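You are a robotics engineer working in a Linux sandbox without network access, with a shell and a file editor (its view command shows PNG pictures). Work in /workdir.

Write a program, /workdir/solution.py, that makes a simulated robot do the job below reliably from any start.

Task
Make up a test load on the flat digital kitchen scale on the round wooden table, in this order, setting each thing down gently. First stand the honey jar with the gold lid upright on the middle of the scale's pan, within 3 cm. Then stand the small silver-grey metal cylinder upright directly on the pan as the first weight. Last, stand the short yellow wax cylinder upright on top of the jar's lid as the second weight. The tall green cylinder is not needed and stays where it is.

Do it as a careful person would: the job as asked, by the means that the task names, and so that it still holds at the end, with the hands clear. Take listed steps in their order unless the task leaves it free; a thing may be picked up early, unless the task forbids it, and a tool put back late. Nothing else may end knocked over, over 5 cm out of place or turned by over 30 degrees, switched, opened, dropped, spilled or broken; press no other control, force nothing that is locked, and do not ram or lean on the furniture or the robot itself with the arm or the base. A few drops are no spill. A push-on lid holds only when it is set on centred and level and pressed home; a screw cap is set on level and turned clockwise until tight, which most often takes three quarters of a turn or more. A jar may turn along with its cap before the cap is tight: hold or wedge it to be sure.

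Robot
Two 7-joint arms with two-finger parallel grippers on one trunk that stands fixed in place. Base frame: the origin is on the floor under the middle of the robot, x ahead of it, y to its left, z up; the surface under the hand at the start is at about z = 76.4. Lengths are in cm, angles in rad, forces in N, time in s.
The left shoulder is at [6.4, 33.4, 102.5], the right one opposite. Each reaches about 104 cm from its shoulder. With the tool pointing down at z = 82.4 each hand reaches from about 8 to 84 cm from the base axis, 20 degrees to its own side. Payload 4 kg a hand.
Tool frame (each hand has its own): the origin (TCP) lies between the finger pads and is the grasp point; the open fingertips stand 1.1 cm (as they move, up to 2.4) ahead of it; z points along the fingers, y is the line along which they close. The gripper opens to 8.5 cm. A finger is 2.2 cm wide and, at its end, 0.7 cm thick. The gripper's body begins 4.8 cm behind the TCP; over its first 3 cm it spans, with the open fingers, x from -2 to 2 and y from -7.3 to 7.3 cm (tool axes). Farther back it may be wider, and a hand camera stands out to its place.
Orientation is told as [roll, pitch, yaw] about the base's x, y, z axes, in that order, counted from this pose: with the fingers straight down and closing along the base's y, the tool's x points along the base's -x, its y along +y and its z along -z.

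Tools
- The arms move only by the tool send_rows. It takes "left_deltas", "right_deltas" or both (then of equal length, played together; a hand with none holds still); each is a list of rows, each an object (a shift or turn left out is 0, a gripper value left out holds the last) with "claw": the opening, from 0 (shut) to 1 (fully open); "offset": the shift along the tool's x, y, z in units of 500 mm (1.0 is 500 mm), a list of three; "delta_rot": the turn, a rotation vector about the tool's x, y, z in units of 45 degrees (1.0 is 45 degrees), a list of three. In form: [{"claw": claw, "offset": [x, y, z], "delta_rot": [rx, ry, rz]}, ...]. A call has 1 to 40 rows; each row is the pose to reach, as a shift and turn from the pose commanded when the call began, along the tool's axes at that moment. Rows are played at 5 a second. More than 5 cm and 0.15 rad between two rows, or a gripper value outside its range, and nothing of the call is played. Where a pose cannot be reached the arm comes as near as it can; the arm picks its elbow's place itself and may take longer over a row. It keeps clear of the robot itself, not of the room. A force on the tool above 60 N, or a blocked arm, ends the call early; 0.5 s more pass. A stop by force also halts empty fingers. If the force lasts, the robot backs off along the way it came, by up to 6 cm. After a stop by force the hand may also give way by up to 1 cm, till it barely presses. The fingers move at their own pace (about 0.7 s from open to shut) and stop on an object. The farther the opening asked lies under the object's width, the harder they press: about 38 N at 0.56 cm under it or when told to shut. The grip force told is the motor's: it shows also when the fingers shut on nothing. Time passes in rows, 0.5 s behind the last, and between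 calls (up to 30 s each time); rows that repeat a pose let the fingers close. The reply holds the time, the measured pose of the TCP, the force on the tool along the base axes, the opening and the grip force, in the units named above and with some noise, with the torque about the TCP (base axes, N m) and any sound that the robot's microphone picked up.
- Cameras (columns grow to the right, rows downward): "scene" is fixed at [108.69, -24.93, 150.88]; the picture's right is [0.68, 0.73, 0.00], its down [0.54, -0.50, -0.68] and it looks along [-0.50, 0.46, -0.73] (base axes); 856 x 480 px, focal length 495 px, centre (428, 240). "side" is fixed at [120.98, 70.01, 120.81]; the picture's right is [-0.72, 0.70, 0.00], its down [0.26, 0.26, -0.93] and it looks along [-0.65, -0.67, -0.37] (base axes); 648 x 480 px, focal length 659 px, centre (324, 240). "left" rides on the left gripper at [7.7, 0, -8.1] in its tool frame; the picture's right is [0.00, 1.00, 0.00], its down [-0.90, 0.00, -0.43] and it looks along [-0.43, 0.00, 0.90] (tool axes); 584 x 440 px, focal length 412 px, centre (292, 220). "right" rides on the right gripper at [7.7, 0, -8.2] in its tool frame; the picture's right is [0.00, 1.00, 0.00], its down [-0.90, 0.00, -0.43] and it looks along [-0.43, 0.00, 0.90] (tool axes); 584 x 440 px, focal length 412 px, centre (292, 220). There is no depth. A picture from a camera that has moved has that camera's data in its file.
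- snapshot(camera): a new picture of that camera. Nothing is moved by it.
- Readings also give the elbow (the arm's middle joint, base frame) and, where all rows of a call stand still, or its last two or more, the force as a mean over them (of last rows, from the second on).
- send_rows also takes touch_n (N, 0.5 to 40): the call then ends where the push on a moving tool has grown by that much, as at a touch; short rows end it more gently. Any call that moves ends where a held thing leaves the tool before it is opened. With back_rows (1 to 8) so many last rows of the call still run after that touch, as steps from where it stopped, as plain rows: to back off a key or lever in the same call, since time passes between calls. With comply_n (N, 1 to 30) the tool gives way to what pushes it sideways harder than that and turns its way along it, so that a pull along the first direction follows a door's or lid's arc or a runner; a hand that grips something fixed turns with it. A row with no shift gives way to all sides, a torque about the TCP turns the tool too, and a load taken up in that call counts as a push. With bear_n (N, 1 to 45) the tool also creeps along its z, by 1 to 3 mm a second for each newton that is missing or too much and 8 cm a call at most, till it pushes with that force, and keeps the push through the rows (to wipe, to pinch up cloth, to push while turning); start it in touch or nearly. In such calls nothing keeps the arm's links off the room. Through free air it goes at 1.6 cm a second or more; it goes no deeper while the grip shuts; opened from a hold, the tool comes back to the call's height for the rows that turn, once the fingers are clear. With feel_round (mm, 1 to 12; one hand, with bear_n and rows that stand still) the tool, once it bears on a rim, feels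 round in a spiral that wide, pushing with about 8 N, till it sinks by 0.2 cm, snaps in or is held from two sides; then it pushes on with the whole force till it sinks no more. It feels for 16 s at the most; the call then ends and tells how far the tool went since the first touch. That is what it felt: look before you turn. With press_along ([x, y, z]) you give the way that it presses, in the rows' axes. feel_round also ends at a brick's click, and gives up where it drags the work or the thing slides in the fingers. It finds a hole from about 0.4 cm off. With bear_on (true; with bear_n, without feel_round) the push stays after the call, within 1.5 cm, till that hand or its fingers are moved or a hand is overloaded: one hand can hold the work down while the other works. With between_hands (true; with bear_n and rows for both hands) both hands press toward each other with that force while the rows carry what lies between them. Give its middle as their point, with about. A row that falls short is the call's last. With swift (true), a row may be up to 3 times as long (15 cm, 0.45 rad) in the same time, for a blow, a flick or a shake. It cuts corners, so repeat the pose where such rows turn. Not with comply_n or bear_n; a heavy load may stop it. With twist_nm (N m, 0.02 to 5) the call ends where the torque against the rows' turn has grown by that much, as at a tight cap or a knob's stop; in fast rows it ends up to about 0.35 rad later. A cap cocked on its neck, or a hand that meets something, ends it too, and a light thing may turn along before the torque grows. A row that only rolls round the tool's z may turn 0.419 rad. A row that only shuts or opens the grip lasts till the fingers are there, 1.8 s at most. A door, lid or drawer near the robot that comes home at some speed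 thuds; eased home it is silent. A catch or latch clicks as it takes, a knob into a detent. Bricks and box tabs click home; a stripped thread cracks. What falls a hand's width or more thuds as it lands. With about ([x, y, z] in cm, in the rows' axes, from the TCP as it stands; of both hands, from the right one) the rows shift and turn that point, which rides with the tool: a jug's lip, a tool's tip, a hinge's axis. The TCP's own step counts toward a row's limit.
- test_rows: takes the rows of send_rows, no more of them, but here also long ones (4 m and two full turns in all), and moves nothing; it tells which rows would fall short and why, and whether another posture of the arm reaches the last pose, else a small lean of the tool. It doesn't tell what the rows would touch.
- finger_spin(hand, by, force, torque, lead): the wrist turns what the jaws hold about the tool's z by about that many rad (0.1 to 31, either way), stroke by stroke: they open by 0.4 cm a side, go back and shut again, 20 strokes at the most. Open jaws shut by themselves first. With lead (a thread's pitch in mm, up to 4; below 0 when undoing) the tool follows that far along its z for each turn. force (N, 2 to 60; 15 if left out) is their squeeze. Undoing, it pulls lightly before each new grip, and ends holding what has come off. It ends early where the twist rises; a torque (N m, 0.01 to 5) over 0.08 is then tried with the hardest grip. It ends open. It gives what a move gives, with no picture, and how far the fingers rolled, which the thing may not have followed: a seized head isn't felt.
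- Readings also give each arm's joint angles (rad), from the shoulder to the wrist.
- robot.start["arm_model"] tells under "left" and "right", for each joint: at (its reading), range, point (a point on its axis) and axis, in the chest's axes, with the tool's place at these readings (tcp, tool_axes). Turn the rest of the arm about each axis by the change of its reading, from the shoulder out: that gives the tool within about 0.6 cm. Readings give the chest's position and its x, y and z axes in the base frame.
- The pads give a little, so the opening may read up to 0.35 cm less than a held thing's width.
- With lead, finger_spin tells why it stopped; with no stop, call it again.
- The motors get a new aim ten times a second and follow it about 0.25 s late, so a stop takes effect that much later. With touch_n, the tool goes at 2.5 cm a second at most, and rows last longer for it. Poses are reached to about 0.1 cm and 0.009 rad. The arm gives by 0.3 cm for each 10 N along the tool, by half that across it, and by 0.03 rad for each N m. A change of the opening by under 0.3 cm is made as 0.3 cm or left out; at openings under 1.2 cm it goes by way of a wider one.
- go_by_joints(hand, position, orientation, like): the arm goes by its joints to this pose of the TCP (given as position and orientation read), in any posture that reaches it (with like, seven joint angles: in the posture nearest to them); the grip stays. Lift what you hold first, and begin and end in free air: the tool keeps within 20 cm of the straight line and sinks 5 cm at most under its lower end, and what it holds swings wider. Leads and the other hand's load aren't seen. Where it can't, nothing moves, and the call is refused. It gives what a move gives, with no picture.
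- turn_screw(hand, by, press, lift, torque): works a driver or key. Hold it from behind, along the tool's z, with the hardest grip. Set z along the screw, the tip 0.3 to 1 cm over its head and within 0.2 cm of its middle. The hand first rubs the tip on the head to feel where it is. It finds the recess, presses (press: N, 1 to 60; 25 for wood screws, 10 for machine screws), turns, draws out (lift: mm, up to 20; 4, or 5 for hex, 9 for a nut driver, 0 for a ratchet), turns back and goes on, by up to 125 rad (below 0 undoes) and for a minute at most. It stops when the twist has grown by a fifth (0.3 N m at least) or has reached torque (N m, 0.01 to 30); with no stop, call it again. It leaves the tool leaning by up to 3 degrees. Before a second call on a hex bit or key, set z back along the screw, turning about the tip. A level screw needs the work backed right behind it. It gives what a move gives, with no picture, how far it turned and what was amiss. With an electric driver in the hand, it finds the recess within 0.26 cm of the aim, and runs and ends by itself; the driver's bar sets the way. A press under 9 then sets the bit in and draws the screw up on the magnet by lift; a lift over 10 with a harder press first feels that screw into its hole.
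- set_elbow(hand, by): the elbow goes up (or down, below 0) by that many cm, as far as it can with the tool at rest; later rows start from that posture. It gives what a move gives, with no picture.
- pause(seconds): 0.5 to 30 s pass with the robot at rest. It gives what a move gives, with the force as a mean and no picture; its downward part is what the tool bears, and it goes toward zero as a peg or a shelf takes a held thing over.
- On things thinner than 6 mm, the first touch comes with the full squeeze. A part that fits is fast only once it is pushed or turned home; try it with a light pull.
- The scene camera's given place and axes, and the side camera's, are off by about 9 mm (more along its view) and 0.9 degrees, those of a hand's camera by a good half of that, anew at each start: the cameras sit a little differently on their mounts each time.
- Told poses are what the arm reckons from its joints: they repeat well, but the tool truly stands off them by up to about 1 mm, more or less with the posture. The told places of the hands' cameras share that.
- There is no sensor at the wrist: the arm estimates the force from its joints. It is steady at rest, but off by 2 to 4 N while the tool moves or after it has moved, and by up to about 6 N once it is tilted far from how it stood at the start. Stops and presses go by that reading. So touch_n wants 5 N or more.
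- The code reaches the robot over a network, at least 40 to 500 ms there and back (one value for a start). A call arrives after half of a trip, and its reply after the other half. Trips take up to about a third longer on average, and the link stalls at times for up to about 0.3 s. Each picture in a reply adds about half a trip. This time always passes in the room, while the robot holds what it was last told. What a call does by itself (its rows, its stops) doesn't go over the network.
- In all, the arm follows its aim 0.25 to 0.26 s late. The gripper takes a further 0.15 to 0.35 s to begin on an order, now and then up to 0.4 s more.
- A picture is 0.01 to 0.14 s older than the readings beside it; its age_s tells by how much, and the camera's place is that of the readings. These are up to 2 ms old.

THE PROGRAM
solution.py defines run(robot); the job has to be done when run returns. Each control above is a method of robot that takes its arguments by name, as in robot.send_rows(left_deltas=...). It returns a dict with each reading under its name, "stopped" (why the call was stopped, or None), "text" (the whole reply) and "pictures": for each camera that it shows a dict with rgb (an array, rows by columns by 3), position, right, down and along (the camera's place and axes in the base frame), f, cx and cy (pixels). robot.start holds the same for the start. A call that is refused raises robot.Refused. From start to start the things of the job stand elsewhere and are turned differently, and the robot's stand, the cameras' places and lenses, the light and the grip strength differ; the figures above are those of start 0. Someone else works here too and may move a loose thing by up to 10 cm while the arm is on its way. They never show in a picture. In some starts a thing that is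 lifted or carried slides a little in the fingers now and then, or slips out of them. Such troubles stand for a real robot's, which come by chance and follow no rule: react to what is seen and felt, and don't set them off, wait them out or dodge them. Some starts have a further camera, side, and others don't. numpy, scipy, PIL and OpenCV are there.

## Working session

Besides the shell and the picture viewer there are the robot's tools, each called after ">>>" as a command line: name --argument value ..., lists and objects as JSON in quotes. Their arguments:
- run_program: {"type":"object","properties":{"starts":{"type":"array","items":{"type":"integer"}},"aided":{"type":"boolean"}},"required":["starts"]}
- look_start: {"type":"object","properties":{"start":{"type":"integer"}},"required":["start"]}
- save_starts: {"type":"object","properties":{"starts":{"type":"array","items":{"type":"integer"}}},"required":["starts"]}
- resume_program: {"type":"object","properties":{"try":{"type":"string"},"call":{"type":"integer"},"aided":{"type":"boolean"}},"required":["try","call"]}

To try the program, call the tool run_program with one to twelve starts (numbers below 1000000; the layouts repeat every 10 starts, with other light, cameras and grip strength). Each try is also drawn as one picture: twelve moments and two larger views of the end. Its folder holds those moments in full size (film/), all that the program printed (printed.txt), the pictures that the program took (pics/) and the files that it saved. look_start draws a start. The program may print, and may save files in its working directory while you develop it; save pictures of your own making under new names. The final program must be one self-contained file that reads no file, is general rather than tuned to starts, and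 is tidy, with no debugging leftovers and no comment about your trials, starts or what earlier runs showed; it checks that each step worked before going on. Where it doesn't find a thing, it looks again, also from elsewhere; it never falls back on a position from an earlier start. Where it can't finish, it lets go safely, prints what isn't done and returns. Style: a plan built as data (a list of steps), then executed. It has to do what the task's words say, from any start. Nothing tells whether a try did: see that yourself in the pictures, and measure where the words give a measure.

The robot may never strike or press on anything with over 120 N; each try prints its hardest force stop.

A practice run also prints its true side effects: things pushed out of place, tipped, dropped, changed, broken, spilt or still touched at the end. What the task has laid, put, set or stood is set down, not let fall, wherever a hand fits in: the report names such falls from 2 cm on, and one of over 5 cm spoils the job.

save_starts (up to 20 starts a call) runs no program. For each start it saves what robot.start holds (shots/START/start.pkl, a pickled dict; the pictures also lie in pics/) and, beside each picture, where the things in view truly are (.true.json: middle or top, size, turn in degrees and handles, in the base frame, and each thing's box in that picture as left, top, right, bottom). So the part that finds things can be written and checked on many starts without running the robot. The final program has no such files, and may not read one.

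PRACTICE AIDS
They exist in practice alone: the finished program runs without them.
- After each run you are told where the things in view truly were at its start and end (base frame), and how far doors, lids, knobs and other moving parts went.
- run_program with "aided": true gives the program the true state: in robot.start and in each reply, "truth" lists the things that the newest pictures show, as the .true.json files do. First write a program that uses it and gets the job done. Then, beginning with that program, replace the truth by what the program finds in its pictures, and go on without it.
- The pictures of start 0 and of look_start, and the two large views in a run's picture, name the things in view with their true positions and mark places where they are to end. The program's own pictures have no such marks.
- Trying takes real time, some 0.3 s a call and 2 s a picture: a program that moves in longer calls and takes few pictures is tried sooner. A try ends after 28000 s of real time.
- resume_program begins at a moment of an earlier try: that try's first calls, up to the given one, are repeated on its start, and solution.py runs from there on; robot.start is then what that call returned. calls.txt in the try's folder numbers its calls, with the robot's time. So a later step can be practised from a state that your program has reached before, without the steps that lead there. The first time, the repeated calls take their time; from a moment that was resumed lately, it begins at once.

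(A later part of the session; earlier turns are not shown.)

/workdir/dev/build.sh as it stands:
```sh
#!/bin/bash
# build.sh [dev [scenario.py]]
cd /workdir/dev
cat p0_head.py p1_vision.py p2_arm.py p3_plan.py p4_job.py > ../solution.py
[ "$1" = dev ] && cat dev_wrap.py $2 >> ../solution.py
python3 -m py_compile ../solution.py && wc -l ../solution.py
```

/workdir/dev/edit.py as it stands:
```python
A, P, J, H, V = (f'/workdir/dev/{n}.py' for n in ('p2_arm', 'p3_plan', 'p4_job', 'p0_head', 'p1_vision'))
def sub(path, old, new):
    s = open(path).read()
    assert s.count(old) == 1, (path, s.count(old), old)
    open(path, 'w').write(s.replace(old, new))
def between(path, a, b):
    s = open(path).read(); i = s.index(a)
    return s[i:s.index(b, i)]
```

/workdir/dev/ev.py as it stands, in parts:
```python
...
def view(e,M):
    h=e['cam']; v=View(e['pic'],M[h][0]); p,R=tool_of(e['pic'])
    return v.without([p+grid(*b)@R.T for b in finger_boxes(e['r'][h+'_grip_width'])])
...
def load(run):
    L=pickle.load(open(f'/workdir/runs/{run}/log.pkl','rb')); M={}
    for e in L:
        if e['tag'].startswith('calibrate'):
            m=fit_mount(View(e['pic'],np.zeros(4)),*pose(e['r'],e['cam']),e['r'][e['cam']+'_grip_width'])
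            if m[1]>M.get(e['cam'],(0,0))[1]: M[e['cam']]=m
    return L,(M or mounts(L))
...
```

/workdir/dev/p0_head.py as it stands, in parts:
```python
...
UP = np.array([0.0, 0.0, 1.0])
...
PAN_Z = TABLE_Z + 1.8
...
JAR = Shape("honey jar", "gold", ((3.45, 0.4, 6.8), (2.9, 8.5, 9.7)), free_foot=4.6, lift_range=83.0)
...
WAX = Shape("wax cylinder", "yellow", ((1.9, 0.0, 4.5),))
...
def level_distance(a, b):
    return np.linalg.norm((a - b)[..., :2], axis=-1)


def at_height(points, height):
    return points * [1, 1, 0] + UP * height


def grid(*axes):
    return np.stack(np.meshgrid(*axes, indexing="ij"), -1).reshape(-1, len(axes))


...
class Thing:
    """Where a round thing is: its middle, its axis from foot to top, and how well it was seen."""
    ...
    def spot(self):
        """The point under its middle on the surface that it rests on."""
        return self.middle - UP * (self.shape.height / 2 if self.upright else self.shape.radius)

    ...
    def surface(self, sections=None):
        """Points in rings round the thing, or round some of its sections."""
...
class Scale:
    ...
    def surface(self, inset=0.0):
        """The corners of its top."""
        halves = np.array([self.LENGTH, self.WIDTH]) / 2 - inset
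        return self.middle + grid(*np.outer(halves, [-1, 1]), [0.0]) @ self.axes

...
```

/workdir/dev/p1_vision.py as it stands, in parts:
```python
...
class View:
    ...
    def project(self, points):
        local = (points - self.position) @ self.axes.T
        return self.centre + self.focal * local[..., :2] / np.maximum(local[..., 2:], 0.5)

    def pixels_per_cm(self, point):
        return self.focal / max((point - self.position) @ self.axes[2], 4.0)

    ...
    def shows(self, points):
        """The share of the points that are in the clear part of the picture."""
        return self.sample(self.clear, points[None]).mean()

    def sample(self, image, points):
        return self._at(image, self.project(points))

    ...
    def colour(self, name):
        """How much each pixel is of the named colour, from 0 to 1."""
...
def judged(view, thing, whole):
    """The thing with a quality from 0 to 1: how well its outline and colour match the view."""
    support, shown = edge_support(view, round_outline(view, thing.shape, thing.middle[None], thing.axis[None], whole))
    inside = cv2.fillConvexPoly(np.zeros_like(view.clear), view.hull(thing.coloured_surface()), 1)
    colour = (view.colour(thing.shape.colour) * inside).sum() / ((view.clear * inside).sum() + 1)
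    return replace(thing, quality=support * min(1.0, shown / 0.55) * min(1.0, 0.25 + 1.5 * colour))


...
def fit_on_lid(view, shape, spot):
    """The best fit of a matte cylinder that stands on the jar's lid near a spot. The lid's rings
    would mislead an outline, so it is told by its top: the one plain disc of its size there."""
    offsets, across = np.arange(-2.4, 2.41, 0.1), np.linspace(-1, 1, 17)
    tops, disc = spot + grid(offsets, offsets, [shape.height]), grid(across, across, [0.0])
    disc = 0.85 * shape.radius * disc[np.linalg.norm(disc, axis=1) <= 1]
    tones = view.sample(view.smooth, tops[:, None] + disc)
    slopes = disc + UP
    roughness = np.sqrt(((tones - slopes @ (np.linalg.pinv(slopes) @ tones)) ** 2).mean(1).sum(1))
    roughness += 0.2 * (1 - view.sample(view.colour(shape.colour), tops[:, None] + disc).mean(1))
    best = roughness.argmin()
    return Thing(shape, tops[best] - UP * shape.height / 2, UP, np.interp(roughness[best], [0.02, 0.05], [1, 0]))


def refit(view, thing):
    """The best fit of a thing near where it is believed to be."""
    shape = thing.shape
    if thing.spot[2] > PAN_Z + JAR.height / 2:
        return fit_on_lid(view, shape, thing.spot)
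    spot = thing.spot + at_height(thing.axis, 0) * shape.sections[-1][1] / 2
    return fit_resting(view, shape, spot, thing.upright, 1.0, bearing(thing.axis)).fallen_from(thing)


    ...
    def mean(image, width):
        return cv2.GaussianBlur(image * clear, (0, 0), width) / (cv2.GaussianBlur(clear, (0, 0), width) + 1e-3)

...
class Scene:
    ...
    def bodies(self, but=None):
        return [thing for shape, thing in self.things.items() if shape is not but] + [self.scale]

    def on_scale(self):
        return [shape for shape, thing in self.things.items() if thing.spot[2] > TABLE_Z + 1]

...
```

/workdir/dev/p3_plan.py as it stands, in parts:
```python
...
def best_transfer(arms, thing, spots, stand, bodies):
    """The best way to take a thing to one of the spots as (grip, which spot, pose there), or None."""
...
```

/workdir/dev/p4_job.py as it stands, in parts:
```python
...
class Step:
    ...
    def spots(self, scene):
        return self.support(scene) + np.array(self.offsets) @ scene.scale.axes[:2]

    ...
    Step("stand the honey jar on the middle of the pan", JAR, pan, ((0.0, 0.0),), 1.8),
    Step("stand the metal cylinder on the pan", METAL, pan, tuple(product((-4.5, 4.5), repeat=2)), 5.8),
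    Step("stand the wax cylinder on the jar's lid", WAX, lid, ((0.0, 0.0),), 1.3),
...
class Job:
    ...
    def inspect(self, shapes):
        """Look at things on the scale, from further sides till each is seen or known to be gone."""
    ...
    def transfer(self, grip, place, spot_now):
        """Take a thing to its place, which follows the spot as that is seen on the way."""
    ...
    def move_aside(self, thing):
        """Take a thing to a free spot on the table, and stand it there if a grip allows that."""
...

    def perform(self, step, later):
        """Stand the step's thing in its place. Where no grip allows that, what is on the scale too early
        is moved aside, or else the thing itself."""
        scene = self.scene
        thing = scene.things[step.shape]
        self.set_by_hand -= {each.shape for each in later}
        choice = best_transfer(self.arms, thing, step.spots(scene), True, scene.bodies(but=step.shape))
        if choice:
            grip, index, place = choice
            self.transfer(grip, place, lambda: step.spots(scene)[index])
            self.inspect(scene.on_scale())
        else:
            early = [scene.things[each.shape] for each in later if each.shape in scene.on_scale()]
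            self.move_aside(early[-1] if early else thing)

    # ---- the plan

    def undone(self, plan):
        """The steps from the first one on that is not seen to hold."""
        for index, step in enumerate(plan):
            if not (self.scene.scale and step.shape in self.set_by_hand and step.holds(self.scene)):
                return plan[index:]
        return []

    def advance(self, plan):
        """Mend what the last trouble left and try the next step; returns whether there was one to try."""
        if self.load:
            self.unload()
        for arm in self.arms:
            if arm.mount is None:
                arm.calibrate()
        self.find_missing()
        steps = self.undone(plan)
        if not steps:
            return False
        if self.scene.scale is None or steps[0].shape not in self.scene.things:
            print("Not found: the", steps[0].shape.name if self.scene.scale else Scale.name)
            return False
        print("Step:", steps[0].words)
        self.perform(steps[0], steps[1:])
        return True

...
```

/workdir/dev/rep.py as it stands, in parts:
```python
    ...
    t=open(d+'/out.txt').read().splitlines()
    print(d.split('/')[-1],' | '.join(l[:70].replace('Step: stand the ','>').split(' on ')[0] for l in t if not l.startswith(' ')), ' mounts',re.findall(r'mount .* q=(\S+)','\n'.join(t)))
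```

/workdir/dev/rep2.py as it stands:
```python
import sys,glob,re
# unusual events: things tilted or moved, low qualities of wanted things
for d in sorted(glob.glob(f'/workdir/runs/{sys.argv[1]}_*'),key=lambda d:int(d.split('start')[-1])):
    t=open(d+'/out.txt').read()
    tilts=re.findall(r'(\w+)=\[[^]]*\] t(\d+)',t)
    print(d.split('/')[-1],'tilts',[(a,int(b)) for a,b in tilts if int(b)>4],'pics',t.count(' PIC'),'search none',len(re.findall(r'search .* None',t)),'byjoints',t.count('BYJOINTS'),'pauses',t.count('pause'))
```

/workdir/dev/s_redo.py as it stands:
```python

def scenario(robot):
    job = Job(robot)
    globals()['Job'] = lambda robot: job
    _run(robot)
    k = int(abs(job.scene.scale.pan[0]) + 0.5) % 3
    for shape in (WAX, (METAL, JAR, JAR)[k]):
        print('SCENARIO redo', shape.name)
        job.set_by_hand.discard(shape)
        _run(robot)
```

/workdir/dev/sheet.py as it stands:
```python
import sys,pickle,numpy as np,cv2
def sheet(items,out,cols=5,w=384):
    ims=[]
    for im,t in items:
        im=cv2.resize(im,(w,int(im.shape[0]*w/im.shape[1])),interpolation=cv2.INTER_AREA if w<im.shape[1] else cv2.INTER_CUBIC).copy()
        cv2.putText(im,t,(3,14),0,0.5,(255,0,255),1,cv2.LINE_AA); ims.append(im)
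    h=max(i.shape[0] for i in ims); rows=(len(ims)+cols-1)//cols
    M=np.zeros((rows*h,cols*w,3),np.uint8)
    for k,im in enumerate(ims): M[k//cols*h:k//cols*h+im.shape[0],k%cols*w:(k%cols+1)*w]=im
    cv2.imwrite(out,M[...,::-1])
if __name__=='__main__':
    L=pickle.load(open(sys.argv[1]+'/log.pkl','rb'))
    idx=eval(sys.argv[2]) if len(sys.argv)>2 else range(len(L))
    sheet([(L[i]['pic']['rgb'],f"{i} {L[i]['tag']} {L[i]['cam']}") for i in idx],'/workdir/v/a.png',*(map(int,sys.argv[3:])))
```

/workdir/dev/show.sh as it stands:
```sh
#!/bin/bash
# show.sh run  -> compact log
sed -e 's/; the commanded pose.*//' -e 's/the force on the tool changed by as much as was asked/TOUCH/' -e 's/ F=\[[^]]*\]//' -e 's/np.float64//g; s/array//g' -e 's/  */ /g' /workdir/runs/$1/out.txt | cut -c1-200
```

View /workdir/v/a.png

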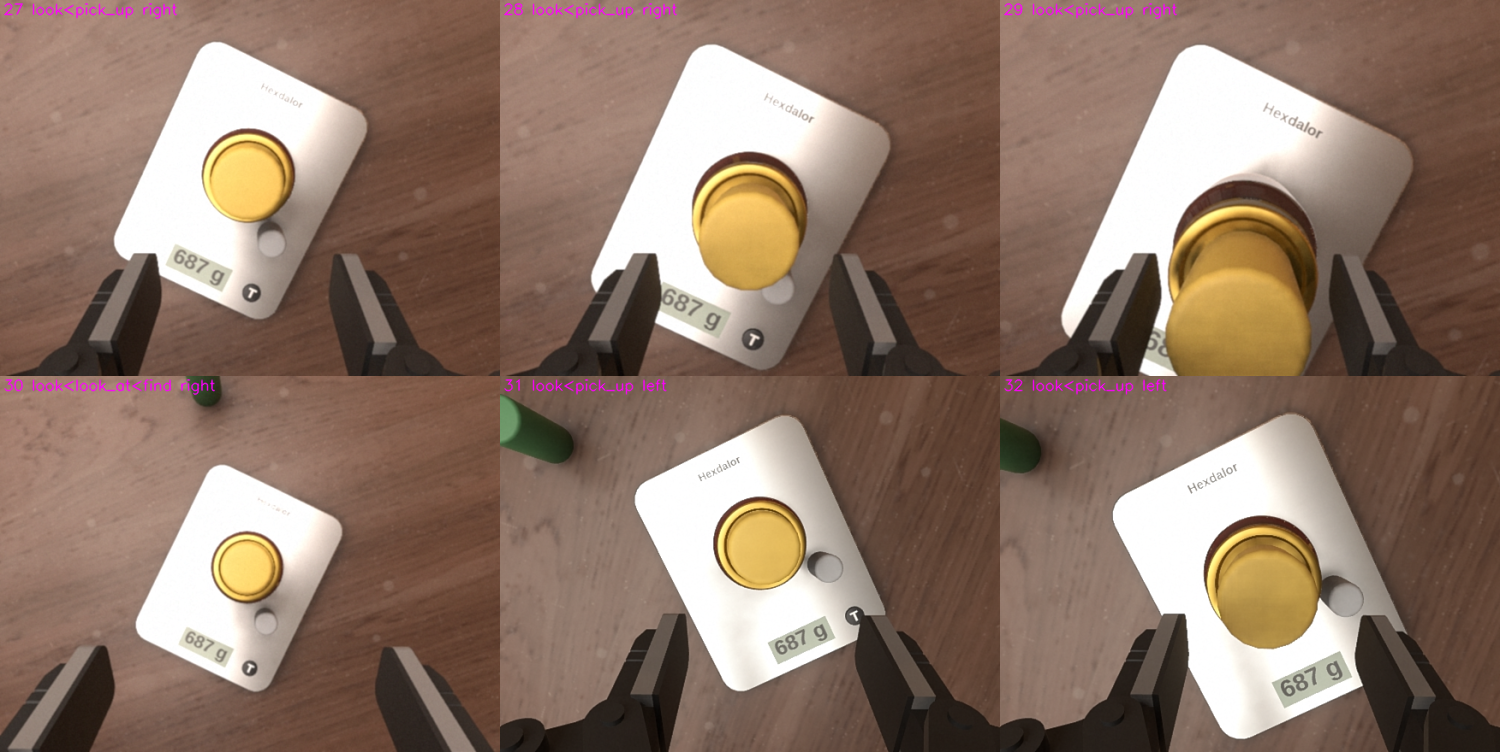

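```bash
cd /workdir/dev; cat > e4.py <<'E'
from edit import *
sub(V,"    if thing.spot[2] > PAN_Z + JAR.height / 2:\n","    if thing.spot[2] > PAN_Z + JAR.height / 2 and view.shows(thing.middle + 1.1 * (thing.surface() - thing.middle)) > 0.98:\n")
sub(J,between(J,"    def perform(self","    # ---- the plan"),'''    def perform(self, step):
        """Stand the step's thing in its place, or move it aside first where no grip allows that."""
        scene = self.scene
        thing = scene.things[step.shape]
        choice = best_transfer(self.arms, thing, step.spots(scene), True, scene.bodies(but=step.shape))
        if choice:
            grip, index, place = choice
            self.transfer(grip, place, lambda: step.spots(scene)[index])
            self.inspect(scene.on_scale())
        else:
            self.move_aside(thing)

''')
sub(J,'''        self.perform(steps[0], steps[1:])
''','''        too_early = [step.shape for step in steps[1:] if step.shape in self.scene.on_scale()]
        if too_early:
            self.move_aside(self.scene.things[too_early[-1]])
        else:
            self.perform(steps[0])
''')
E
python3 e4.py; cat > t32.py <<'E'
from ev import *
for run in ('016_start33','016_start34','016_start37','016_start39'):
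    L,M=load(run); out=[]
    for i,e in enumerate(L):
        t=e['known'].get('wax')
        if t and abs(t['centre'][2]-90.4)<.2:
            T=Thing(WAX,np.array(t['centre'])-[0,0,.25],UP); v=view(e,M)
            if v.shows(T.surface())>.55:
                f=refit(v,T); out.append((e['tag'][5:9],round(float(v.shows(T.middle+1.1*(T.surface()-T.middle))),2),round(float(f.quality),2),round(float(level_distance(f.middle,T.middle)),2)))
    print(run,len(out),sorted(out,key=lambda o:o[2])[:8],max(o[3] for o in out))
E
python3 t32.py
```

```text
016_start33 70 [('pick', 0.88, 0.53, 1.59), ('pick', 0.94, 0.58, 1.1), ('pick', 0.91, 0.59, 1.06), ('pick', 0.83, 0.6, 1.37), ('pick', 0.88, 0.63, 1.33), ('pick', 0.92, 0.63, 1.1), ('pick', 0.89, 0.66, 1.7), ('pick', 0.95, 0.66, 1.57)] 1.92
016_start34 22 [('pick', 0.99, 0.09, 0.1), ('pick', 0.98, 0.51, 0.1), ('pick', 1.0, 0.72, 0.1), ('pick', 0.84, 0.9, 0.23), ('pick', 0.95, 0.98, 0.15), ('look', 1.0, 1.0, 0.2), ('pick', 1.0, 1.0, 0.2), ('pick', 1.0, 1.0, 0.1)] 0.45
016_start37 13 [('pick', 0.91, 0.74, 0.26), ('pick', 0.95, 0.89, 0.05), ('look', 0.8, 0.96, 0.56), ('look', 1.0, 1.0, 0.36), ('look', 1.0, 1.0, 0.41), ('pick', 1.0, 1.0, 0.22), ('pick', 1.0, 1.0, 0.14), ('look', 1.0, 1.0, 0.32)] 0.63
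016_start39 46 [('pick', 0.92, 0.48, 1.19), ('pick', 0.95, 0.49, 0.8), ('pick', 0.92, 0.63, 1.16), ('pick', 0.92, 0.63, 1.38), ('pick', 0.89, 0.63, 1.25), ('pick', 0.92, 0.63, 1.17), ('pick', 0.94, 0.7, 1.42), ('pick', 0.93, 0.74, 1.92)] 1.97
```

```bash
cd /workdir/dev; cat > e5.py <<'E'
from edit import *
sub(V," and view.shows(thing.middle + 1.1 * (thing.surface() - thing.middle)) > 0.98:\n",":\n")
sub(V,between(V,"    tones = view.sample(view.smooth, tops","    best = roughness.argmin()"),'''    tones, shows, colour = (view.sample(image, tops[:, None] + disc)
                            for image in (view.smooth, view.clear, view.colour(shape.colour)))
    tones, slopes = tones * shows[..., None], (disc + UP) * shows[..., None]
    flaws = ((tones - slopes @ (np.linalg.pinv(slopes) @ tones)) ** 2).sum(2)
    seen = shows.sum(1) + 1e-6
    roughness = np.sqrt(flaws.sum(1) / seen) + 0.2 * (1 - colour.sum(1) / seen) + 0.2 * (1 - shows.mean(1)) ** 3
''')
E
python3 e5.py; python3 t32.py; grep -l fit_on_lid t*.py
```

```text
016_start33 70 [('pick', 0.94, 0.0, 0.28), ('pick', 0.92, 0.0, 0.28), ('pick', 0.95, 0.05, 0.22), ('pick', 0.92, 0.23, 0.22), ('pick', 0.92, 0.24, 0.3), ('pick', 0.86, 0.31, 0.14), ('pick', 0.94, 0.39, 0.22), ('pick', 0.88, 0.43, 0.0)] 0.32
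016_start34 22 [('pick', 0.99, 0.09, 0.1), ('pick', 0.98, 0.51, 0.1), ('pick', 0.95, 0.58, 0.2), ('pick', 1.0, 0.72, 0.1), ('pick', 0.84, 0.81, 0.41), ('look', 1.0, 1.0, 0.2), ('pick', 1.0, 1.0, 0.2), ('pick', 1.0, 1.0, 0.1)] 0.45
016_start37 13 [('pick', 0.95, 0.61, 0.2), ('pick', 0.91, 0.79, 0.54), ('look', 1.0, 1.0, 0.36), ('look', 1.0, 1.0, 0.41), ('pick', 1.0, 1.0, 0.22), ('pick', 1.0, 1.0, 0.14), ('look', 1.0, 1.0, 0.32), ('pick', 1.0, 1.0, 0.51)] 0.63
016_start39 46 [('pick', 0.91, 0.0, 0.1), ('pick', 0.9, 0.0, 0.22), ('pick', 0.93, 0.07, 0.22), ('pick', 0.92, 0.16, 0.1), ('pick', 0.94, 0.18, 0.22), ('pick', 0.92, 0.46, 0.14), ('pick', 0.92, 0.5, 0.14), ('pick', 0.92, 0.52, 0.2)] 0.28
t19.py
```

```bash
cd /workdir/dev; cat > t33.py <<'E'
from ev import *
from multiprocessing import Pool
def rough(view, shape, spot, k, step=.1):
    offsets, across = np.arange(-2.4, 2.41, step), np.linspace(-1, 1, 17)
    tops, disc = spot + grid(offsets, offsets, [shape.height]), grid(across, across, [0.0])
    disc = k * shape.radius * disc[np.linalg.norm(disc, axis=1) <= 1]
    tones, shows, colour = (view.sample(image, tops[:, None] + disc) for image in (view.smooth, view.clear, view.colour(shape.colour)))
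    tones, slopes = tones * shows[..., None], (disc + UP) * shows[..., None]
    flaws = ((tones - slopes @ (np.linalg.pinv(slopes) @ tones)) ** 2).sum(2)
    seen = shows.sum(1) + 1e-6
    r = np.sqrt(flaws.sum(1) / seen) + 0.2 * (1 - colour.sum(1) / seen) + 0.2 * (1 - shows.mean(1)) ** 3
    return r.min(), tops[r.argmin()]
def work(run):
    L,M=load(run); out=[]
    for i,e in enumerate(L):
        j,t=e['known'].get('jar'),e['known'].get('wax')
        if not j or not t or j['tilt'] or abs(j['centre'][2]-83)>.2 or e['cam'] not in M or 'past' in e['tag']: continue
        on=abs(t['centre'][2]-90.4)<.2
        if not on and t['centre'][2]>84: continue
        spot=at_height(np.array(j['centre']),PAN_Z+9.7); T=Thing(WAX,spot+UP*2.25,UP); v=view(e,M)
        if v.shows(T.surface())<.55: continue
        rr=[rough(v,WAX,spot,k) for k in (.85,.78,.7)]
        out.append((on,v.pixels_per_cm(T.top),*[r[0] for r in rr],*[level_distance(r[1],np.array(t['centre'])) for r in rr]))
    return out
if __name__=='__main__':
    runs=[d.split('/')[-2] for d in sorted(glob.glob('/workdir/runs/01[0356]_*/log.pkl'))]
    R=np.array(sum(Pool(2).map(work,runs),[])); np.set_printoptions(suppress=True,precision=3,linewidth=200)
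    for name,m in (('on far',(R[:,0]==1)&(R[:,1]<30)),('on near',(R[:,0]==1)&(R[:,1]>=30)),('off',R[:,0]==0)):
        print(name,m.sum()); print(np.percentile(R[m][:,1:],[0,5,50,95,100],axis=0))
E
time python3 t33.py
```

```text
on far 107
[[11.96   0.005  0.004  0.003  0.     0.     0.   ]
 [15.732  0.006  0.004  0.004  0.     0.     0.1  ]
 [17.389  0.009  0.006  0.005  0.141  0.2    0.3  ]
 [29.094  0.016  0.014  0.012  0.397  0.361  0.507]
 [29.873  0.028  0.024  0.019  0.632  0.671  0.566]]
on near 62
[[ 30.33    0.005   0.004   0.004   0.      0.      0.141]
 [ 30.722   0.008   0.007   0.007   0.      0.1     0.224]
 [ 41.745   0.026   0.021   0.017   0.141   0.224   0.361]
 [ 48.463   0.053   0.042   0.033   0.412   0.446   0.605]
 [100.216   0.059   0.047   0.038   0.539   0.632   0.825]]
off 53
[[15.121  0.02   0.018  0.014 14.583 14.567 15.616]
 [16.072  0.043  0.042  0.033 16.591 16.701 17.654]
 [17.247  0.161  0.146  0.11  22.432 22.536 23.213]
 [17.872  0.226  0.209  0.201 28.769 29.076 29.637]
 [59.571  0.285  0.273  0.239 29.801 29.848 29.955]]
real	0m57.246s
user	1m20.890s
sys	0m12.805s
```

```bash
cd /workdir/dev; cat > e6.py <<'E'
from edit import *
sub(V,'''    best = roughness.argmin()
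''','''    roughness /= max(1.0, view.pixels_per_cm(tops[0]) / 20)      # its shading shows from close by
    best = roughness.argmin()
''')
E
python3 e6.py; cat > t34.py <<'E'
from ev import *
from multiprocessing import Pool
def work(run):
    L,M=load(run); out=[]
    for i,e in enumerate(L):
        j,t=e['known'].get('jar'),e['known'].get('wax')
        if not j or not t or j['tilt'] or e['cam'] not in M or 'past' in e['tag']: continue
        on=abs(t['centre'][2]-90.4)<.2
        if not on and t['centre'][2]>84 or j['centre'][2]>83.2: continue
        spot=np.array(j['centre'])+UP*4.9; T=Thing(WAX,spot+UP*2.25,UP); v=view(e,M)
        if v.shows(T.surface())<.55: continue
        f=fit_on_lid(v,WAX,spot); c=v.project(T.middle).astype(int)
        out.append((on,round(float(f.quality),2),run,i,e['tag'][5:20],round(j['centre'][2]),cv2.getRectSubPix(e['pic']['rgb'],(200,200),(float(c[0]),float(c[1])))))
    return out
if __name__=='__main__':
    runs=[d.split('/')[-2] for d in sorted(glob.glob('/workdir/runs/01[0356]_*/log.pkl'))]
    R=sum(Pool(2).map(work,runs),[])
    on=sorted([r for r in R if r[0]],key=lambda r:r[1]); off=sorted([r for r in R if not r[0]],key=lambda r:-r[1])
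    print(len(on),[r[1:6] for r in on[:6]]); print(len(off),[r[1:6] for r in off[:12]])
    cv2.imwrite('/workdir/v/a.png',np.vstack([np.hstack([r[6] for r in x[:7]]) for x in (on,off)])[...,::-1])
E
time python3 t34.py
```

```text
169 [(0.78, '016_start33', 45, 'pick_up', 83), (0.85, '016_start33', 33, 'pick_up', 83), (0.85, '016_start39', 42, 'pick_up', 83), (0.86, '016_start39', 74, 'pick_up', 83), (0.87, '016_start34', 50, 'pick_up', 83), (0.93, '016_start33', 49, 'pick_up', 83)]
150 [(0.99, '016_start37', 14, 'look_at<find', 83), (0.74, '015_start25', 17, 'look_at<inspect', 83), (0.53, '015_start21', 22, 'look_at<find', 83), (0.41, '013_start3', 11, 'pick_up', 81), (0.09, '013_start3', 7, 'pick_up<scenari', 81), (0.07, '013_start0', 7, 'pick_up<scenari', 81), (0.03, '016_start34', 19, 'look_at<inspect', 83), (0.0, '010_start0', 3, 'look_at<find', 81), (0.0, '010_start0', 6, 'pick_up', 81), (0.0, '010_start0', 7, 'pick_up', 81), (0.0, '010_start0', 11, 'look_at<inspect', 83), (0.0, '010_start0', 17, 'look_at<inspect', 83)]
real	0m27.563s
user	0m43.789s
sys	0m5.754s
```

View /workdir/v/a.png

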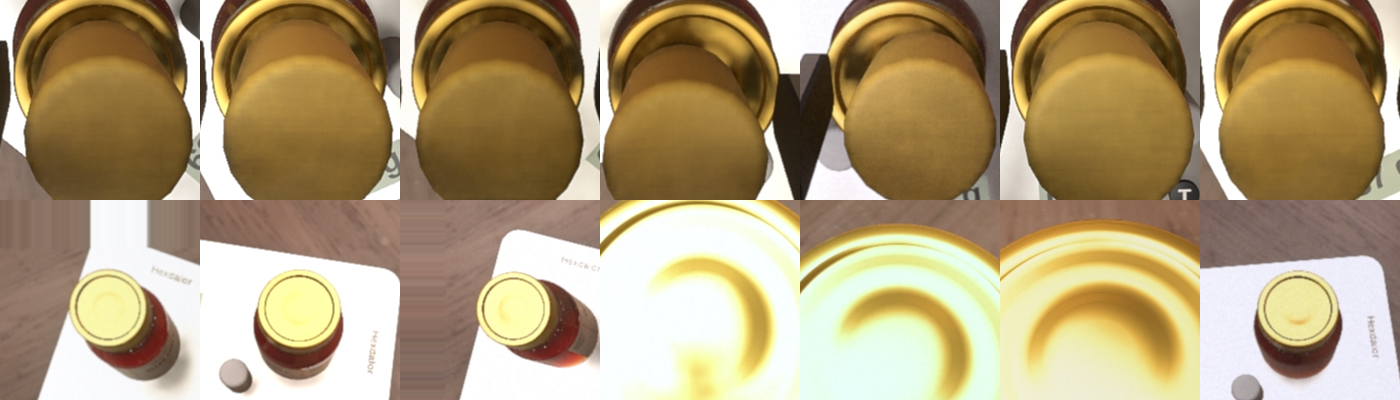

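```bash
cd /workdir/dev; cat > t35.py <<'E'
from ev import *
from multiprocessing import Pool
def work(run):
    L,M=load(run); out=[]
    for i,e in enumerate(L):
        j,t=e['known'].get('jar'),e['known'].get('wax')
        if not j or not t or j['tilt'] or e['cam'] not in M or 'past' in e['tag']: continue
        on=abs(t['centre'][2]-90.4)<.2
        if not on and t['centre'][2]>84 or j['centre'][2]>83.2: continue
        spot=np.array(j['centre'])+UP*4.9; T=Thing(WAX,spot+UP*2.25,UP); v=view(e,M)
        if v.shows(T.surface())<.55: continue
        f=fit_on_lid(v,WAX,spot)
        if f.quality>0 or on:
            d=f.top+grid([-1,0,1],[-1,0,1],[0.])
            out.append((on,run[4:],i,round(float(f.quality),2),v.sample(v.smooth,d[None])[0].mean(0).round(2),v.sample(e['pic']['rgb'],d[None])[0].mean(0).round(),round(float(judged(v,f,True).quality),2),round(float(judged(v,f,False).quality),2)))
    return out
if __name__=='__main__':
    runs=[d.split('/')[-2] for d in sorted(glob.glob('/workdir/runs/0[01]*/log.pkl')) if d.split('/')[-2]>='005']
    R=sum(Pool(2).map(work,runs),[])
    on=sorted([r for r in R if r[0]],key=lambda r:r[4][1]); off=sorted([r for r in R if not r[0]],key=lambda r:-r[3])
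    print(len(on),len(off))
    for r in on[:6]+sorted(on,key=lambda r:-r[4][0])[:4]+off[:12]: print(*r)
E
time python3 t35.py
```

```text
206 24
True start3 29 1.0 [5.4  0.01 0.53] [254. 252. 143.] 0.93 0.92
True start37 40 1.0 [4.22 0.01 0.35] [198. 196. 122.] 0.96 1.0
True start10 38 1.0 [5.39 0.04 0.5 ] [254. 244. 144.] 0.82 0.89
True start24 28 1.0 [5.33 0.06 0.47] [239. 225. 136.] 0.9 0.93
True start9 48 1.0 [5.35 0.07 0.57] [255. 238. 129.] 0.67 0.89
True start23 22 1.0 [5.36 0.07 0.53] [254. 235. 134.] 0.94 0.96
True start3 29 1.0 [5.4  0.01 0.53] [254. 252. 143.] 0.93 0.92
True start10 38 1.0 [5.39 0.04 0.5 ] [254. 244. 144.] 0.82 0.89
True start37 42 1.0 [5.37 0.09 0.46] [254. 231. 142.] 0.92 0.96
True start23 22 1.0 [5.36 0.07 0.53] [254. 235. 134.] 0.94 0.96
False start37 14 0.99 [5.43 0.01 0.36] [249. 246. 168.] 0.38 0.36
False start12 19 0.8 [5.34 0.08 0.5 ] [247. 226. 132.] 0.59 0.68
False start25 17 0.74 [5.45 0.   0.4 ] [255. 255. 167.] 0.7 0.77
False start1 94 0.57 [5.44 0.01 0.42] [254. 251. 161.] 0.66 0.76
False start1 49 0.53 [5.43 0.03 0.42] [255. 248. 159.] 0.72 0.82
False start21 22 0.53 [5.47 0.   0.34] [254. 253. 176.] 0.57 0.73
False start1 79 0.5 [5.44 0.01 0.41] [254. 252. 164.] 0.76 0.86
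False start1 44 0.46 [5.42 0.04 0.42] [255. 245. 157.] 0.64 0.68
False start1 34 0.45 [5.44 0.01 0.42] [254. 253. 162.] 0.72 0.82
False start1 99 0.44 [5.44 0.01 0.42] [254. 251. 161.] 0.77 0.89
False start2 5 0.43 [0. 0. 0.] [0. 0. 0.] 0.15 0.12
False start3 11 0.41 [0. 0. 0.] [0. 0. 0.] 0.09 0.06
real	1m3.835s
user	1m46.891s
sys	0m16.636s
```

```bash
cd /workdir/dev; cat > e7.py <<'E'
from edit import *
sub(V,"roughness /= max(1.0, view.pixels_per_cm(tops[0]) / 20)      # its shading shows from close by","roughness /= np.clip(view.pixels_per_cm(tops[0]) / 20, 1.0, 2.5)     # its shading shows from close by")
sub(V,"np.interp(roughness[best], [0.02, 0.05], [1, 0]))","np.interp(roughness[best], [0.025, 0.05], [0.85, 0]))")
sub(V,'''so it is told by its top: the one plain disc of its size there."""''','''so it is told by its top: the one plain disc of its size there.
    That is never quite sure, as glare can make the bare lid look plain."""''')
E
python3 e7.py; python3 t34.py | cut -c1-330; ./build.sh dev s_redo.py
```

```text
169 [(0.8, '016_start33', 45, 'pick_up', 83), (0.85, '010_start0', 23, 'look_at<inspect', 83), (0.85, '010_start3', 26, 'look_at<inspect', 83), (0.85, '010_start5', 22, 'look_at<inspect', 83), (0.85, '010_start9', 23, 'look_at<inspect', 83), (0.85, '013_start0', 31, 'look_at<inspect', 83)]
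150 [(0.85, '016_start37', 14, 'look_at<find', 83), (0.76, '015_start25', 17, 'look_at<inspect', 83), (0.54, '015_start21', 22, 'look_at<find', 83), (0.03, '016_start34', 19, 'look_at<inspect', 83), (0.0, '010_start0', 3, 'look_at<find', 81), (0.0, '010_start0', 6, 'pick_up', 81), (0.0, '010_start0', 7, 'pick_up', 81), (0.0, '01
1406 ../solution.py
```

>>> run_program --starts '[43,47,48]' --aided true

```text
start 43: the program ran to its end; ended at 359 s after 159 calls; force stops 0; side effects: none; picture: runs/017_start43/film.png
truly, at the start (base frame, cm): honey jar middle [94.1, 27.4, 81.2], turned -109.0 degrees; kitchen scale pan top [74.6, 0.0, 78.2], turned -90.0 degrees; solder ingot middle [72.4, -38.9, 78.4], turned 157.0 degrees; cake of wax middle [66.2, -27.5, 78.6], turned 106.0 degrees; lid middle [94.1, 27.4, 85.6], turned -109.0 degrees; kitchen scale tare button middle [64.2, -5.5, 78.3], slid to -0.0 (shut 0.0, open 0.2); kitchen scale middle [72.8, 0.0, 77.3], turned -90.0 degrees
truly, at the end (base frame, cm): honey jar middle [74.4, 0.1, 83.0], turned -163.0 degrees; kitchen scale pan top [74.6, 0.0, 78.2], turned -90.0 degrees; solder ingot middle [69.7, -4.7, 80.2], turned -167.0 degrees; cake of wax middle [74.3, 0.1, 90.4], turned 161.0 degrees; lid middle [74.4, 0.1, 87.4], turned -163.0 degrees
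truly, parts that move: kitchen scale tare button slides from 0 (shut) to 2 (open) mm: -0 at the start, -0 to -0 on the way, -0 at the end

start 47: the program ran to its end; ended at 407 s after 190 calls; force stops 0; side effects: none; picture: runs/017_start47/film.png
truly, at the start (base frame, cm): honey jar middle [57.7, 17.1, 81.2], turned 6.0 degrees; kitchen scale pan top [53.0, -5.0, 78.2], turned -90.0 degrees; solder ingot middle [45.9, -19.5, 78.4], turned 105.0 degrees; cake of wax middle [78.3, -18.3, 78.6], turned -1.0 degrees; lid middle [57.7, 17.1, 85.6], turned 6.0 degrees; kitchen scale tare button middle [42.6, -10.5, 78.3], slid to -0.0 (shut 0.0, open 0.2); kitchen scale middle [51.2, -5.0, 77.3], turned -90.0 degrees; bar of polishing compound middle [69.2, 8.0, 80.4], turned -90.0 degrees
truly, at the end (base frame, cm): honey jar middle [53.3, -5.1, 83.0], turned -16.0 degrees; kitchen scale pan top [53.0, -5.0, 78.2], turned -90.0 degrees; solder ingot middle [48.8, -9.7, 80.2], turned 118.0 degrees; cake of wax middle [53.3, -5.2, 90.4], turned 18.0 degrees; lid middle [53.3, -5.1, 87.4], turned -16.0 degrees
truly, parts that move: kitchen scale tare button slides from 0 (shut) to 2 (open) mm: -0 at the start, -0 to -0 on the way, -0 at the end

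start 48: the program ran to its end; ended at 439 s after 197 calls; force stops 0; side effects: none; picture: runs/017_start48/film.png
truly, at the start (base frame, cm): honey jar middle [80.4, 46.2, 81.2], turned 130.0 degrees; kitchen scale pan top [61.8, 16.9, 78.2], turned -90.0 degrees; solder ingot middle [62.4, -17.2, 78.4], turned -126.0 degrees; cake of wax middle [56.5, -10.1, 78.6], turned 131.0 degrees; lid middle [80.4, 46.2, 85.6], turned 130.0 degrees; kitchen scale tare button middle [51.4, 11.4, 78.3], slid to -0.0 (shut 0.0, open 0.2); kitchen scale middle [60.0, 16.9, 77.3], turned -90.0 degrees
truly, at the end (base frame, cm): honey jar middle [61.9, 16.8, 83.0], turned 113.0 degrees; kitchen scale pan top [61.8, 16.9, 78.2], turned -90.0 degrees; solder ingot middle [57.3, 12.3, 80.2], turned -90.0 degrees; cake of wax middle [61.8, 16.9, 90.4], turned 166.0 degrees; lid middle [61.9, 16.8, 87.4], turned 113.0 degrees
truly, parts that move: kitchen scale tare button slides from 0 (shut) to 2 (open) mm: -0 at the start, -0 to -0 on the way, -0 at the end
```

```bash
cd /workdir; python3 dev/rep.py 017 | sed 's/honey jar/jar/g; s/ cylinder//g; s/stopped: stopped in//g' | cut -c1-900; python3 dev/rep2.py 017; cat > dev/rep4.py <<'E'
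# for each trouble, was there a true move just before it?
import sys,glob,re
for d in sorted(glob.glob(f'/workdir/runs/{sys.argv[1]}_*'),key=lambda d:int(d.split('start')[-1])):
    L=open(d+'/out.txt').read().splitlines()
    for i,l in enumerate(L):
        if 'not where' in l:
            k={'honey':'jar'}.get(l.split()[2],l.split()[2]); pics=[x for x in L[:i] if 'PIC' in x][-1:]+[x for x in L[i:] if 'PIC' in x][:1]
            if not any(k+'=' in p for p in pics): print(d.split('/')[-1],'FALSE?',l,pics[0].strip()[:60],[x.strip() for x in L[i-4:i] if l.split()[2] in x and 'refit' in x])
E
python3 dev/rep4.py 017
```

```text
017_start43 >jar | >metal | >wax | Trouble: the wax is not where it was | >wax | SCENARIO redo wax | >wax | SCENARIO redo metal | >metal | >metal | >wax  mounts ['0.86', '0.85']
017_start47 >jar | >metal | >wax | SCENARIO redo wax | >wax | SCENARIO redo jar | >jar | >jar | >jar | >metal | >wax  mounts ['0.91', '0.90']
017_start48 >jar | >metal | >wax | SCENARIO redo wax | >wax | SCENARIO redo jar | >jar | >jar | >jar | >metal | >wax  mounts ['0.93', '0.92']
017_start43 tilts [] pics 50 search none 6 byjoints 0 pauses 0
017_start47 tilts [] pics 60 search none 5 byjoints 0 pauses 0
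017_start48 tilts [] pics 59 search none 3 byjoints 0 pauses 0
```

```bash
cd /workdir/dev; ./build.sh dev s_lay.py
```

```text
1433 ../solution.py
```

>>> run_program --starts '[41,57,49,42,45]' --aided true

```text
start 41: the program ran to its end; ended at 468 s after 197 calls; force stops 0; side effects: none; picture: runs/018_start41/film.png
truly, at the start (base frame, cm): honey jar middle [60.0, 22.2, 81.2], turned 101.0 degrees; kitchen scale pan top [48.8, -5.0, 78.2], turned -90.0 degrees; solder ingot middle [50.1, -17.9, 78.4], turned 177.0 degrees; cake of wax middle [65.5, -9.3, 78.6], turned 94.0 degrees; lid middle [60.0, 22.2, 85.6], turned 101.0 degrees; kitchen scale tare button middle [38.4, -10.5, 78.3], slid to -0.0 (shut 0.0, open 0.2); kitchen scale middle [47.0, -5.0, 77.3], turned -90.0 degrees; bar of polishing compound middle [65.0, 8.0, 80.4], turned -90.0 degrees
truly, at the end (base frame, cm): honey jar middle [48.8, -4.8, 83.0], turned 72.0 degrees; kitchen scale pan top [48.8, -5.0, 78.2], turned -90.0 degrees; solder ingot middle [44.2, -9.4, 80.2], turned -50.0 degrees; cake of wax middle [48.7, -4.7, 90.4], turned 162.0 degrees; lid middle [48.8, -4.8, 87.4], turned 72.0 degrees
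truly, parts that move: kitchen scale tare button slides from 0 (shut) to 2 (open) mm: -0 at the start, -0 to -0 on the way, -0 at the end

start 57: the program ran to its end; ended at 369 s after 162 calls; force stops 0; side effects: none; picture: runs/018_start57/film.png
truly, at the start (base frame, cm): honey jar middle [57.7, 17.1, 81.2], turned 6.0 degrees; kitchen scale pan top [53.0, -5.0, 78.2], turned -90.0 degrees; solder ingot middle [45.9, -19.5, 78.4], turned 105.0 degrees; cake of wax middle [78.3, -18.3, 78.6], turned -1.0 degrees; lid middle [57.7, 17.1, 85.6], turned 6.0 degrees; bar of polishing compound middle [69.2, 8.0, 80.4], turned -90.0 degrees; kitchen scale tare button middle [42.6, -10.5, 78.3], slid to -0.0 (shut 0.0, open 0.2); kitchen scale middle [51.2, -5.0, 77.3], turned -90.0 degrees
truly, at the end (base frame, cm): honey jar middle [53.6, -5.1, 83.0], turned -158.0 degrees; kitchen scale pan top [53.0, -5.0, 78.2], turned -90.0 degrees; solder ingot middle [48.7, -0.6, 80.2], turned 53.0 degrees; cake of wax middle [53.6, -5.2, 90.4], turned 20.0 degrees; lid middle [53.6, -5.1, 87.4], turned -158.0 degrees
truly, parts that move: kitchen scale tare button slides from 0 (shut) to 2 (open) mm: -0 at the start, -0 to -0 on the way, -0 at the end

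start 49: the program ran to its end; ended at 346 s after 124 calls; force stops 0; side effects: none; picture: runs/018_start49/film.png
truly, at the start (base frame, cm): honey jar middle [53.6, 5.7, 81.2], turned 92.0 degrees; kitchen scale pan top [72.0, 0.0, 78.2], turned -90.0 degrees; solder ingot middle [42.9, -12.7, 78.4], turned -42.0 degrees; cake of wax middle [57.0, -16.7, 78.6], turned 60.0 degrees; lid middle [53.6, 5.7, 85.6], turned 92.0 degrees; kitchen scale tare button middle [61.6, -5.5, 78.3], slid to -0.0 (shut 0.0, open 0.2); kitchen scale middle [70.2, 0.0, 77.3], turned -90.0 degrees
truly, at the end (base frame, cm): honey jar middle [72.7, -0.3, 83.0], turned 52.0 degrees; kitchen scale pan top [72.0, 0.0, 78.2], turned -90.0 degrees; solder ingot middle [67.8, -4.5, 80.2], turned -146.0 degrees; cake of wax middle [72.6, -0.4, 90.4], turned 87.0 degrees; lid middle [72.7, -0.3, 87.4], turned 52.0 degrees
truly, parts that move: kitchen scale tare button slides from 0 (shut) to 2 (open) mm: -0 at the start, -0 to -0 on the way, -0 at the end

start 42: the program ran to its end; ended at 526 s after 193 calls; force stops 0; side effects: none; picture: runs/018_start42/film.png
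truly, at the start (base frame, cm): honey jar middle [64.3, 33.3, 81.2], turned -52.0 degrees; kitchen scale pan top [61.8, 9.5, 78.2], turned -90.0 degrees; solder ingot middle [63.2, -2.4, 78.4], turned -162.0 degrees; cake of wax middle [47.4, -7.2, 78.6], turned 34.0 degrees; lid middle [64.3, 33.3, 85.6], turned -52.0 degrees; kitchen scale tare button middle [51.4, 4.0, 78.3], slid to -0.0 (shut 0.0, open 0.2); kitchen scale middle [60.0, 9.5, 77.3], turned -90.0 degrees
truly, at the end (base frame, cm): honey jar middle [61.8, 9.6, 83.0], turned -55.0 degrees; kitchen scale pan top [61.8, 9.5, 78.2], turned -90.0 degrees; solder ingot middle [57.4, 5.1, 80.2], turned -37.0 degrees; cake of wax middle [61.7, 9.3, 90.4], turned 82.0 degrees; lid middle [61.8, 9.6, 87.4], turned -55.0 degrees
truly, parts that move: kitchen scale tare button slides from 0 (shut) to 2 (open) mm: -0 at the start, -0 to -0 on the way, -0 at the end

start 45: the program ran to its end; ended at 397 s after 171 calls; force stops 0; side effects: none; picture: runs/018_start45/film.png
truly, at the start (base frame, cm): honey jar middle [57.6, 22.2, 81.2], turned -21.0 degrees; kitchen scale pan top [62.2, 0.0, 78.2], turned -90.0 degrees; solder ingot middle [64.1, -25.5, 78.4], turned -7.0 degrees; cake of wax middle [66.7, -19.6, 78.6], turned 60.0 degrees; lid middle [57.6, 22.2, 85.6], turned -21.0 degrees; kitchen scale tare button middle [51.8, -5.5, 78.3], slid to -0.0 (shut 0.0, open 0.2); kitchen scale middle [60.4, 0.0, 77.3], turned -90.0 degrees
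truly, at the end (base frame, cm): honey jar middle [62.1, 0.1, 83.0], turned -13.0 degrees; kitchen scale pan top [62.2, 0.0, 78.2], turned -90.0 degrees; solder ingot middle [57.9, -4.4, 80.2], turned 142.0 degrees; cake of wax middle [62.3, 0.2, 90.4], turned -176.0 degrees; lid middle [62.1, 0.1, 87.4], turned -13.0 degrees
truly, parts that move: kitchen scale tare button slides from 0 (shut) to 2 (open) mm: -0 at the start, -0 to -0 on the way, -0 at the end
```

```bash
cd /workdir; python3 dev/rep.py 018 | sed 's/honey jar/jar/g; s/ cylinder//g; s/stopped: stopped in//g' | cut -c1-900; python3 dev/rep4.py 018; for s in 41 57 49 42 45; do dev/show.sh 018_start$s | awk '/SCENARIO done/{f=1} f' | grep -E "plan" | sed 's/ plan//' | cut -c1-100; echo; done
```

```text
018_start41 SCENARIO done | >jar | >metal | >jar | Trouble: the right arm  row 21 (right hand): the he | >jar | >metal | >wax | Trouble: the right arm  row 6 (right hand): the hel | >wax  mounts ['0.92', '0.88']
018_start42 SCENARIO done | >jar | >metal | >wax | Trouble: the right arm  row 12 (right hand): the he | >wax | >wax  mounts ['0.88', '0.91']
018_start45 SCENARIO trouble the left arm  row 22 (left hand):  | SCENARIO done | >jar | >metal | >wax  mounts ['0.92', '0.92']
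018_start49 SCENARIO trouble the wax is not where it was | SCENARIO done | >jar | >metal | >wax  mounts ['0.92', '0.94']
018_start57 SCENARIO trouble the left arm fell short | SCENARIO done | >jar | Trouble: the left arm  row 15 (left hand): the held | >jar | >metal | >wax  mounts ['0.91', '0.90']
018_start49 FALSE? SCENARIO trouble the wax cylinder is not where it was #56 PIC17 look<pick_up<scenario right wax=[55.7, -26.4, 78.6 []
 0.2s ('left', ([60.69, 24.21, 81.12, -1.46, 0.79]), 0, ([48.15, -6.12, 83.85, -2.13, -0.79]))
 0.5s ('right', ([ 50.74, -17.34, 79.36, -1.52, -0.61]), 2, ([ 53.51, -11.26, 81.29, 1.58, 0.96]))
 0.9s ('right', ([53.51, -9.47, 81.57, 1.72, 0.17]), 1, ([ 50. , -28. , 79.77, 0.12, 0.17]))
 1.1s ('right', ([50.41, -2.58, 84.74, 0.61, 0.35]), 0, ([48.77, -4.79, 84.74, 0.59, 0.35]))
 1.9s ('right', ([ 48.27, -21.25, 79.77, 0.28, 0.17]), 0, ([44.3 , -9.33, 81.57, 0.56, 0.17]))
 0.3s ('right', ([65.58, -9.93, 79.15, 1.64, 0.79]), 0, ([49.47, -5.23, 91.1 , -0.8 , -0.79]))
 0.4s ('right', ([65.43, -9.27, 79.26, -1.48, -0.61]), 0, ([48.06, -4.14, 90.91, -0.52, 0.96]))

 0.3s ('left', ([58.71, 18.14, 80.83, 1.57, -0.61]), 0, ([52.85, -4.4 , 83.17, -0.68, 0.96]))
 0.2s ('left', ([55.43, 16.85, 80.83, 0.97, -0.61]), 0, ([52.85, -4.4 , 83.17, -0.68, 0.96]))
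 0.5s ('right', ([ 48.7 , -19.15, 79.36, -1.52, -0.61]), 1, ([47.37, 0.16, 81.29, -0.47, 0.96]))
 0.5s ('right', ([ 78.43, -18.17, 79.73, 0.21, 0.35]), 0, ([53.71, -5.02, 91.23, 0.54, 0.35]))

 0.2s ('left', ([53.57, 6.23, 80.83, 1.39, -0.61]), 0, ([71.53, -1.2 , 83.17, 0.64, 0.96]))
 1.0s ('right', ([ 44.05, -13.61, 79.4 , 2.41, -0.44]), 0, ([65.91, -5.74, 81.02, 0.43, 1.13]))
 0.6s ('left', ([ 55.74, -26.19, 79.73, -0.88, 0.35]), 0, ([72.82, -0.22, 91.23, -0.47, 0.35]))

 0.2s ('left', ([65.48, 35.89, 80.88, -1.2 , 0.96]), 0, ([61.62, 8.53, 84.09, -1.79, -0.61]))
 0.5s ('right', ([62.87, -2.16, 79.36, -1.43, -0.61]), 0, ([55.93, 3.99, 81.29, 0.65, 0.96]))
 0.2s ('right', ([45.45, -8.18, 79.29, -1.32, -0.44]), 0, ([60.75, 8.97, 90.66, 0.66, 1.13]))
 0.2s None
 0.2s None
 0.4s ('left', ([60.64, -0.83, 79.12, -1.55, -0.21]), 1, ([ 58. , -12. , 79.12, 0.96, -0.21]))
 0.3s ('left', ([ 57.11, -11.38, 79.06, -0.61, 1.08]), 0, ([61.94, 10.21, 91.24, 1. , -0.49]))

 0.8s ('left', ([56.92, 17.44, 82.94, -0.1 , 0.35]), 0, ([61.87, 0.1 , 84.74, -0.54, 0.35]))
 0.4s ('right', ([ 63.85, -25.45, 79.36, -1.79, -0.61]), 0, ([56.22, -5.71, 81.29, 0.79, 0.96]))
 0.2s ('right', ([ 67. , -20.11, 79.29, -1.67, -0.44]), 0, ([61.4 , -0.44, 90.66, 0.54, 1.13]))
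```

```bash
cd /workdir; dev/show.sh 018_start41 | awk '/SCENARIO done/{f=1} f' | grep -E "PIC.*=|^Trouble|^Step|refit honey|sink|grip<" | sed 's/look<//g; s/Step: stand the//; s/ q=\[[^]]*\]//; s/ax=.0. 0. 1..//'| cut -c1-120 | head -32
```

```text
 honey jar on the middle of the pan
 refit honey jar [60.55 23.45 79.85] ax=[-0.08 1. 0. ] q=0.91
 refit honey jar [60.56 23.44 79.85] ax=[-0.08 1. 0. ] q=0.98
 #71 176.5 grip<pick_up l n=1 p=[60.47, 24.19, 81.11] w=6.76 
 #74 PIC22 look_past_load left jar=[52.0, 0.1, 87.0] t23
 #76 PIC23 look_past_load left jar=[49.4, -4.1, 87.0] t24
 #77 195.0 sink<set_down l n=38 p=[48.21, -6.12, 84.91] w=6.76 stopped in row 27 (left hand): TOUCH
 #79 198.4 sink<set_down l n=19 p=[48.19, -6.11, 84.91] w=6.76 stopped in row 8 (left hand): TOUCH
 #80 199.8 grip<set_down l n=1 p=[48.2, -6.12, 84.94] w=8.51 
 #84 PIC24 look_at<inspect left jar=[50.3, -2.8, 83.0] t0
 refit honey jar [49.94 -3.33 83.05]  q=0.61
 refit honey jar [50.19 -3.39 83.05]  q=0.74
 metal cylinder on the pan
 refit honey jar [49.75 -1.81 83.05]  q=0.43
 #95 237.5 grip<pick_up r n=1 p=[50.55, -17.23, 79.36] w=2.37 
 #99 PIC29 look_past_load right metal=[53.4, -14.5, 83.4] t0
 #101 PIC30 look_past_load right metal=[53.4, -9.6, 83.3] t1
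 refit honey jar [50.26 -2.23 83.05]  q=1.00
 #102 260.7 sink<set_down r n=29 p=[53.56, -11.36, 81.33] w=2.37 stopped in row 24 (right hand): TOUCH
 #103 262.3 grip<set_down r n=1 p=[53.55, -11.35, 81.33] w=4.39 
 #107 PIC31 look_at<inspect right metal=[53.5, -9.7, 80.2] t0
 refit honey jar [50.41 -2.58 83.05]  q=0.99
 honey jar on the middle of the pan
 #115 286.6 grip<pick_up<move_aside r n=1 p=[53.62, -9.38, 81.64] w=2.39 
Trouble: the right arm stopped: stopped in row 21 (right hand): the held thing left the tool
 #119 297.7 grip<unload r n=1 p=[47.1, -23.96, 83.03] w=4.37 
 #122 PIC35 look_at<find right metal=[48.1, -21.6, 78.4] t0
 honey jar on the middle of the pan
 refit honey jar [50.5 -2.59 83.05]  q=1.00
 refit honey jar [50.24 -2.73 83.05]  q=0.96
 refit honey jar [50.24 -2.77 83.05]  q=0.74
 #130 318.7 grip<pick_up r n=1 p=[50.3, -2.68, 84.72] w=6.88 
```

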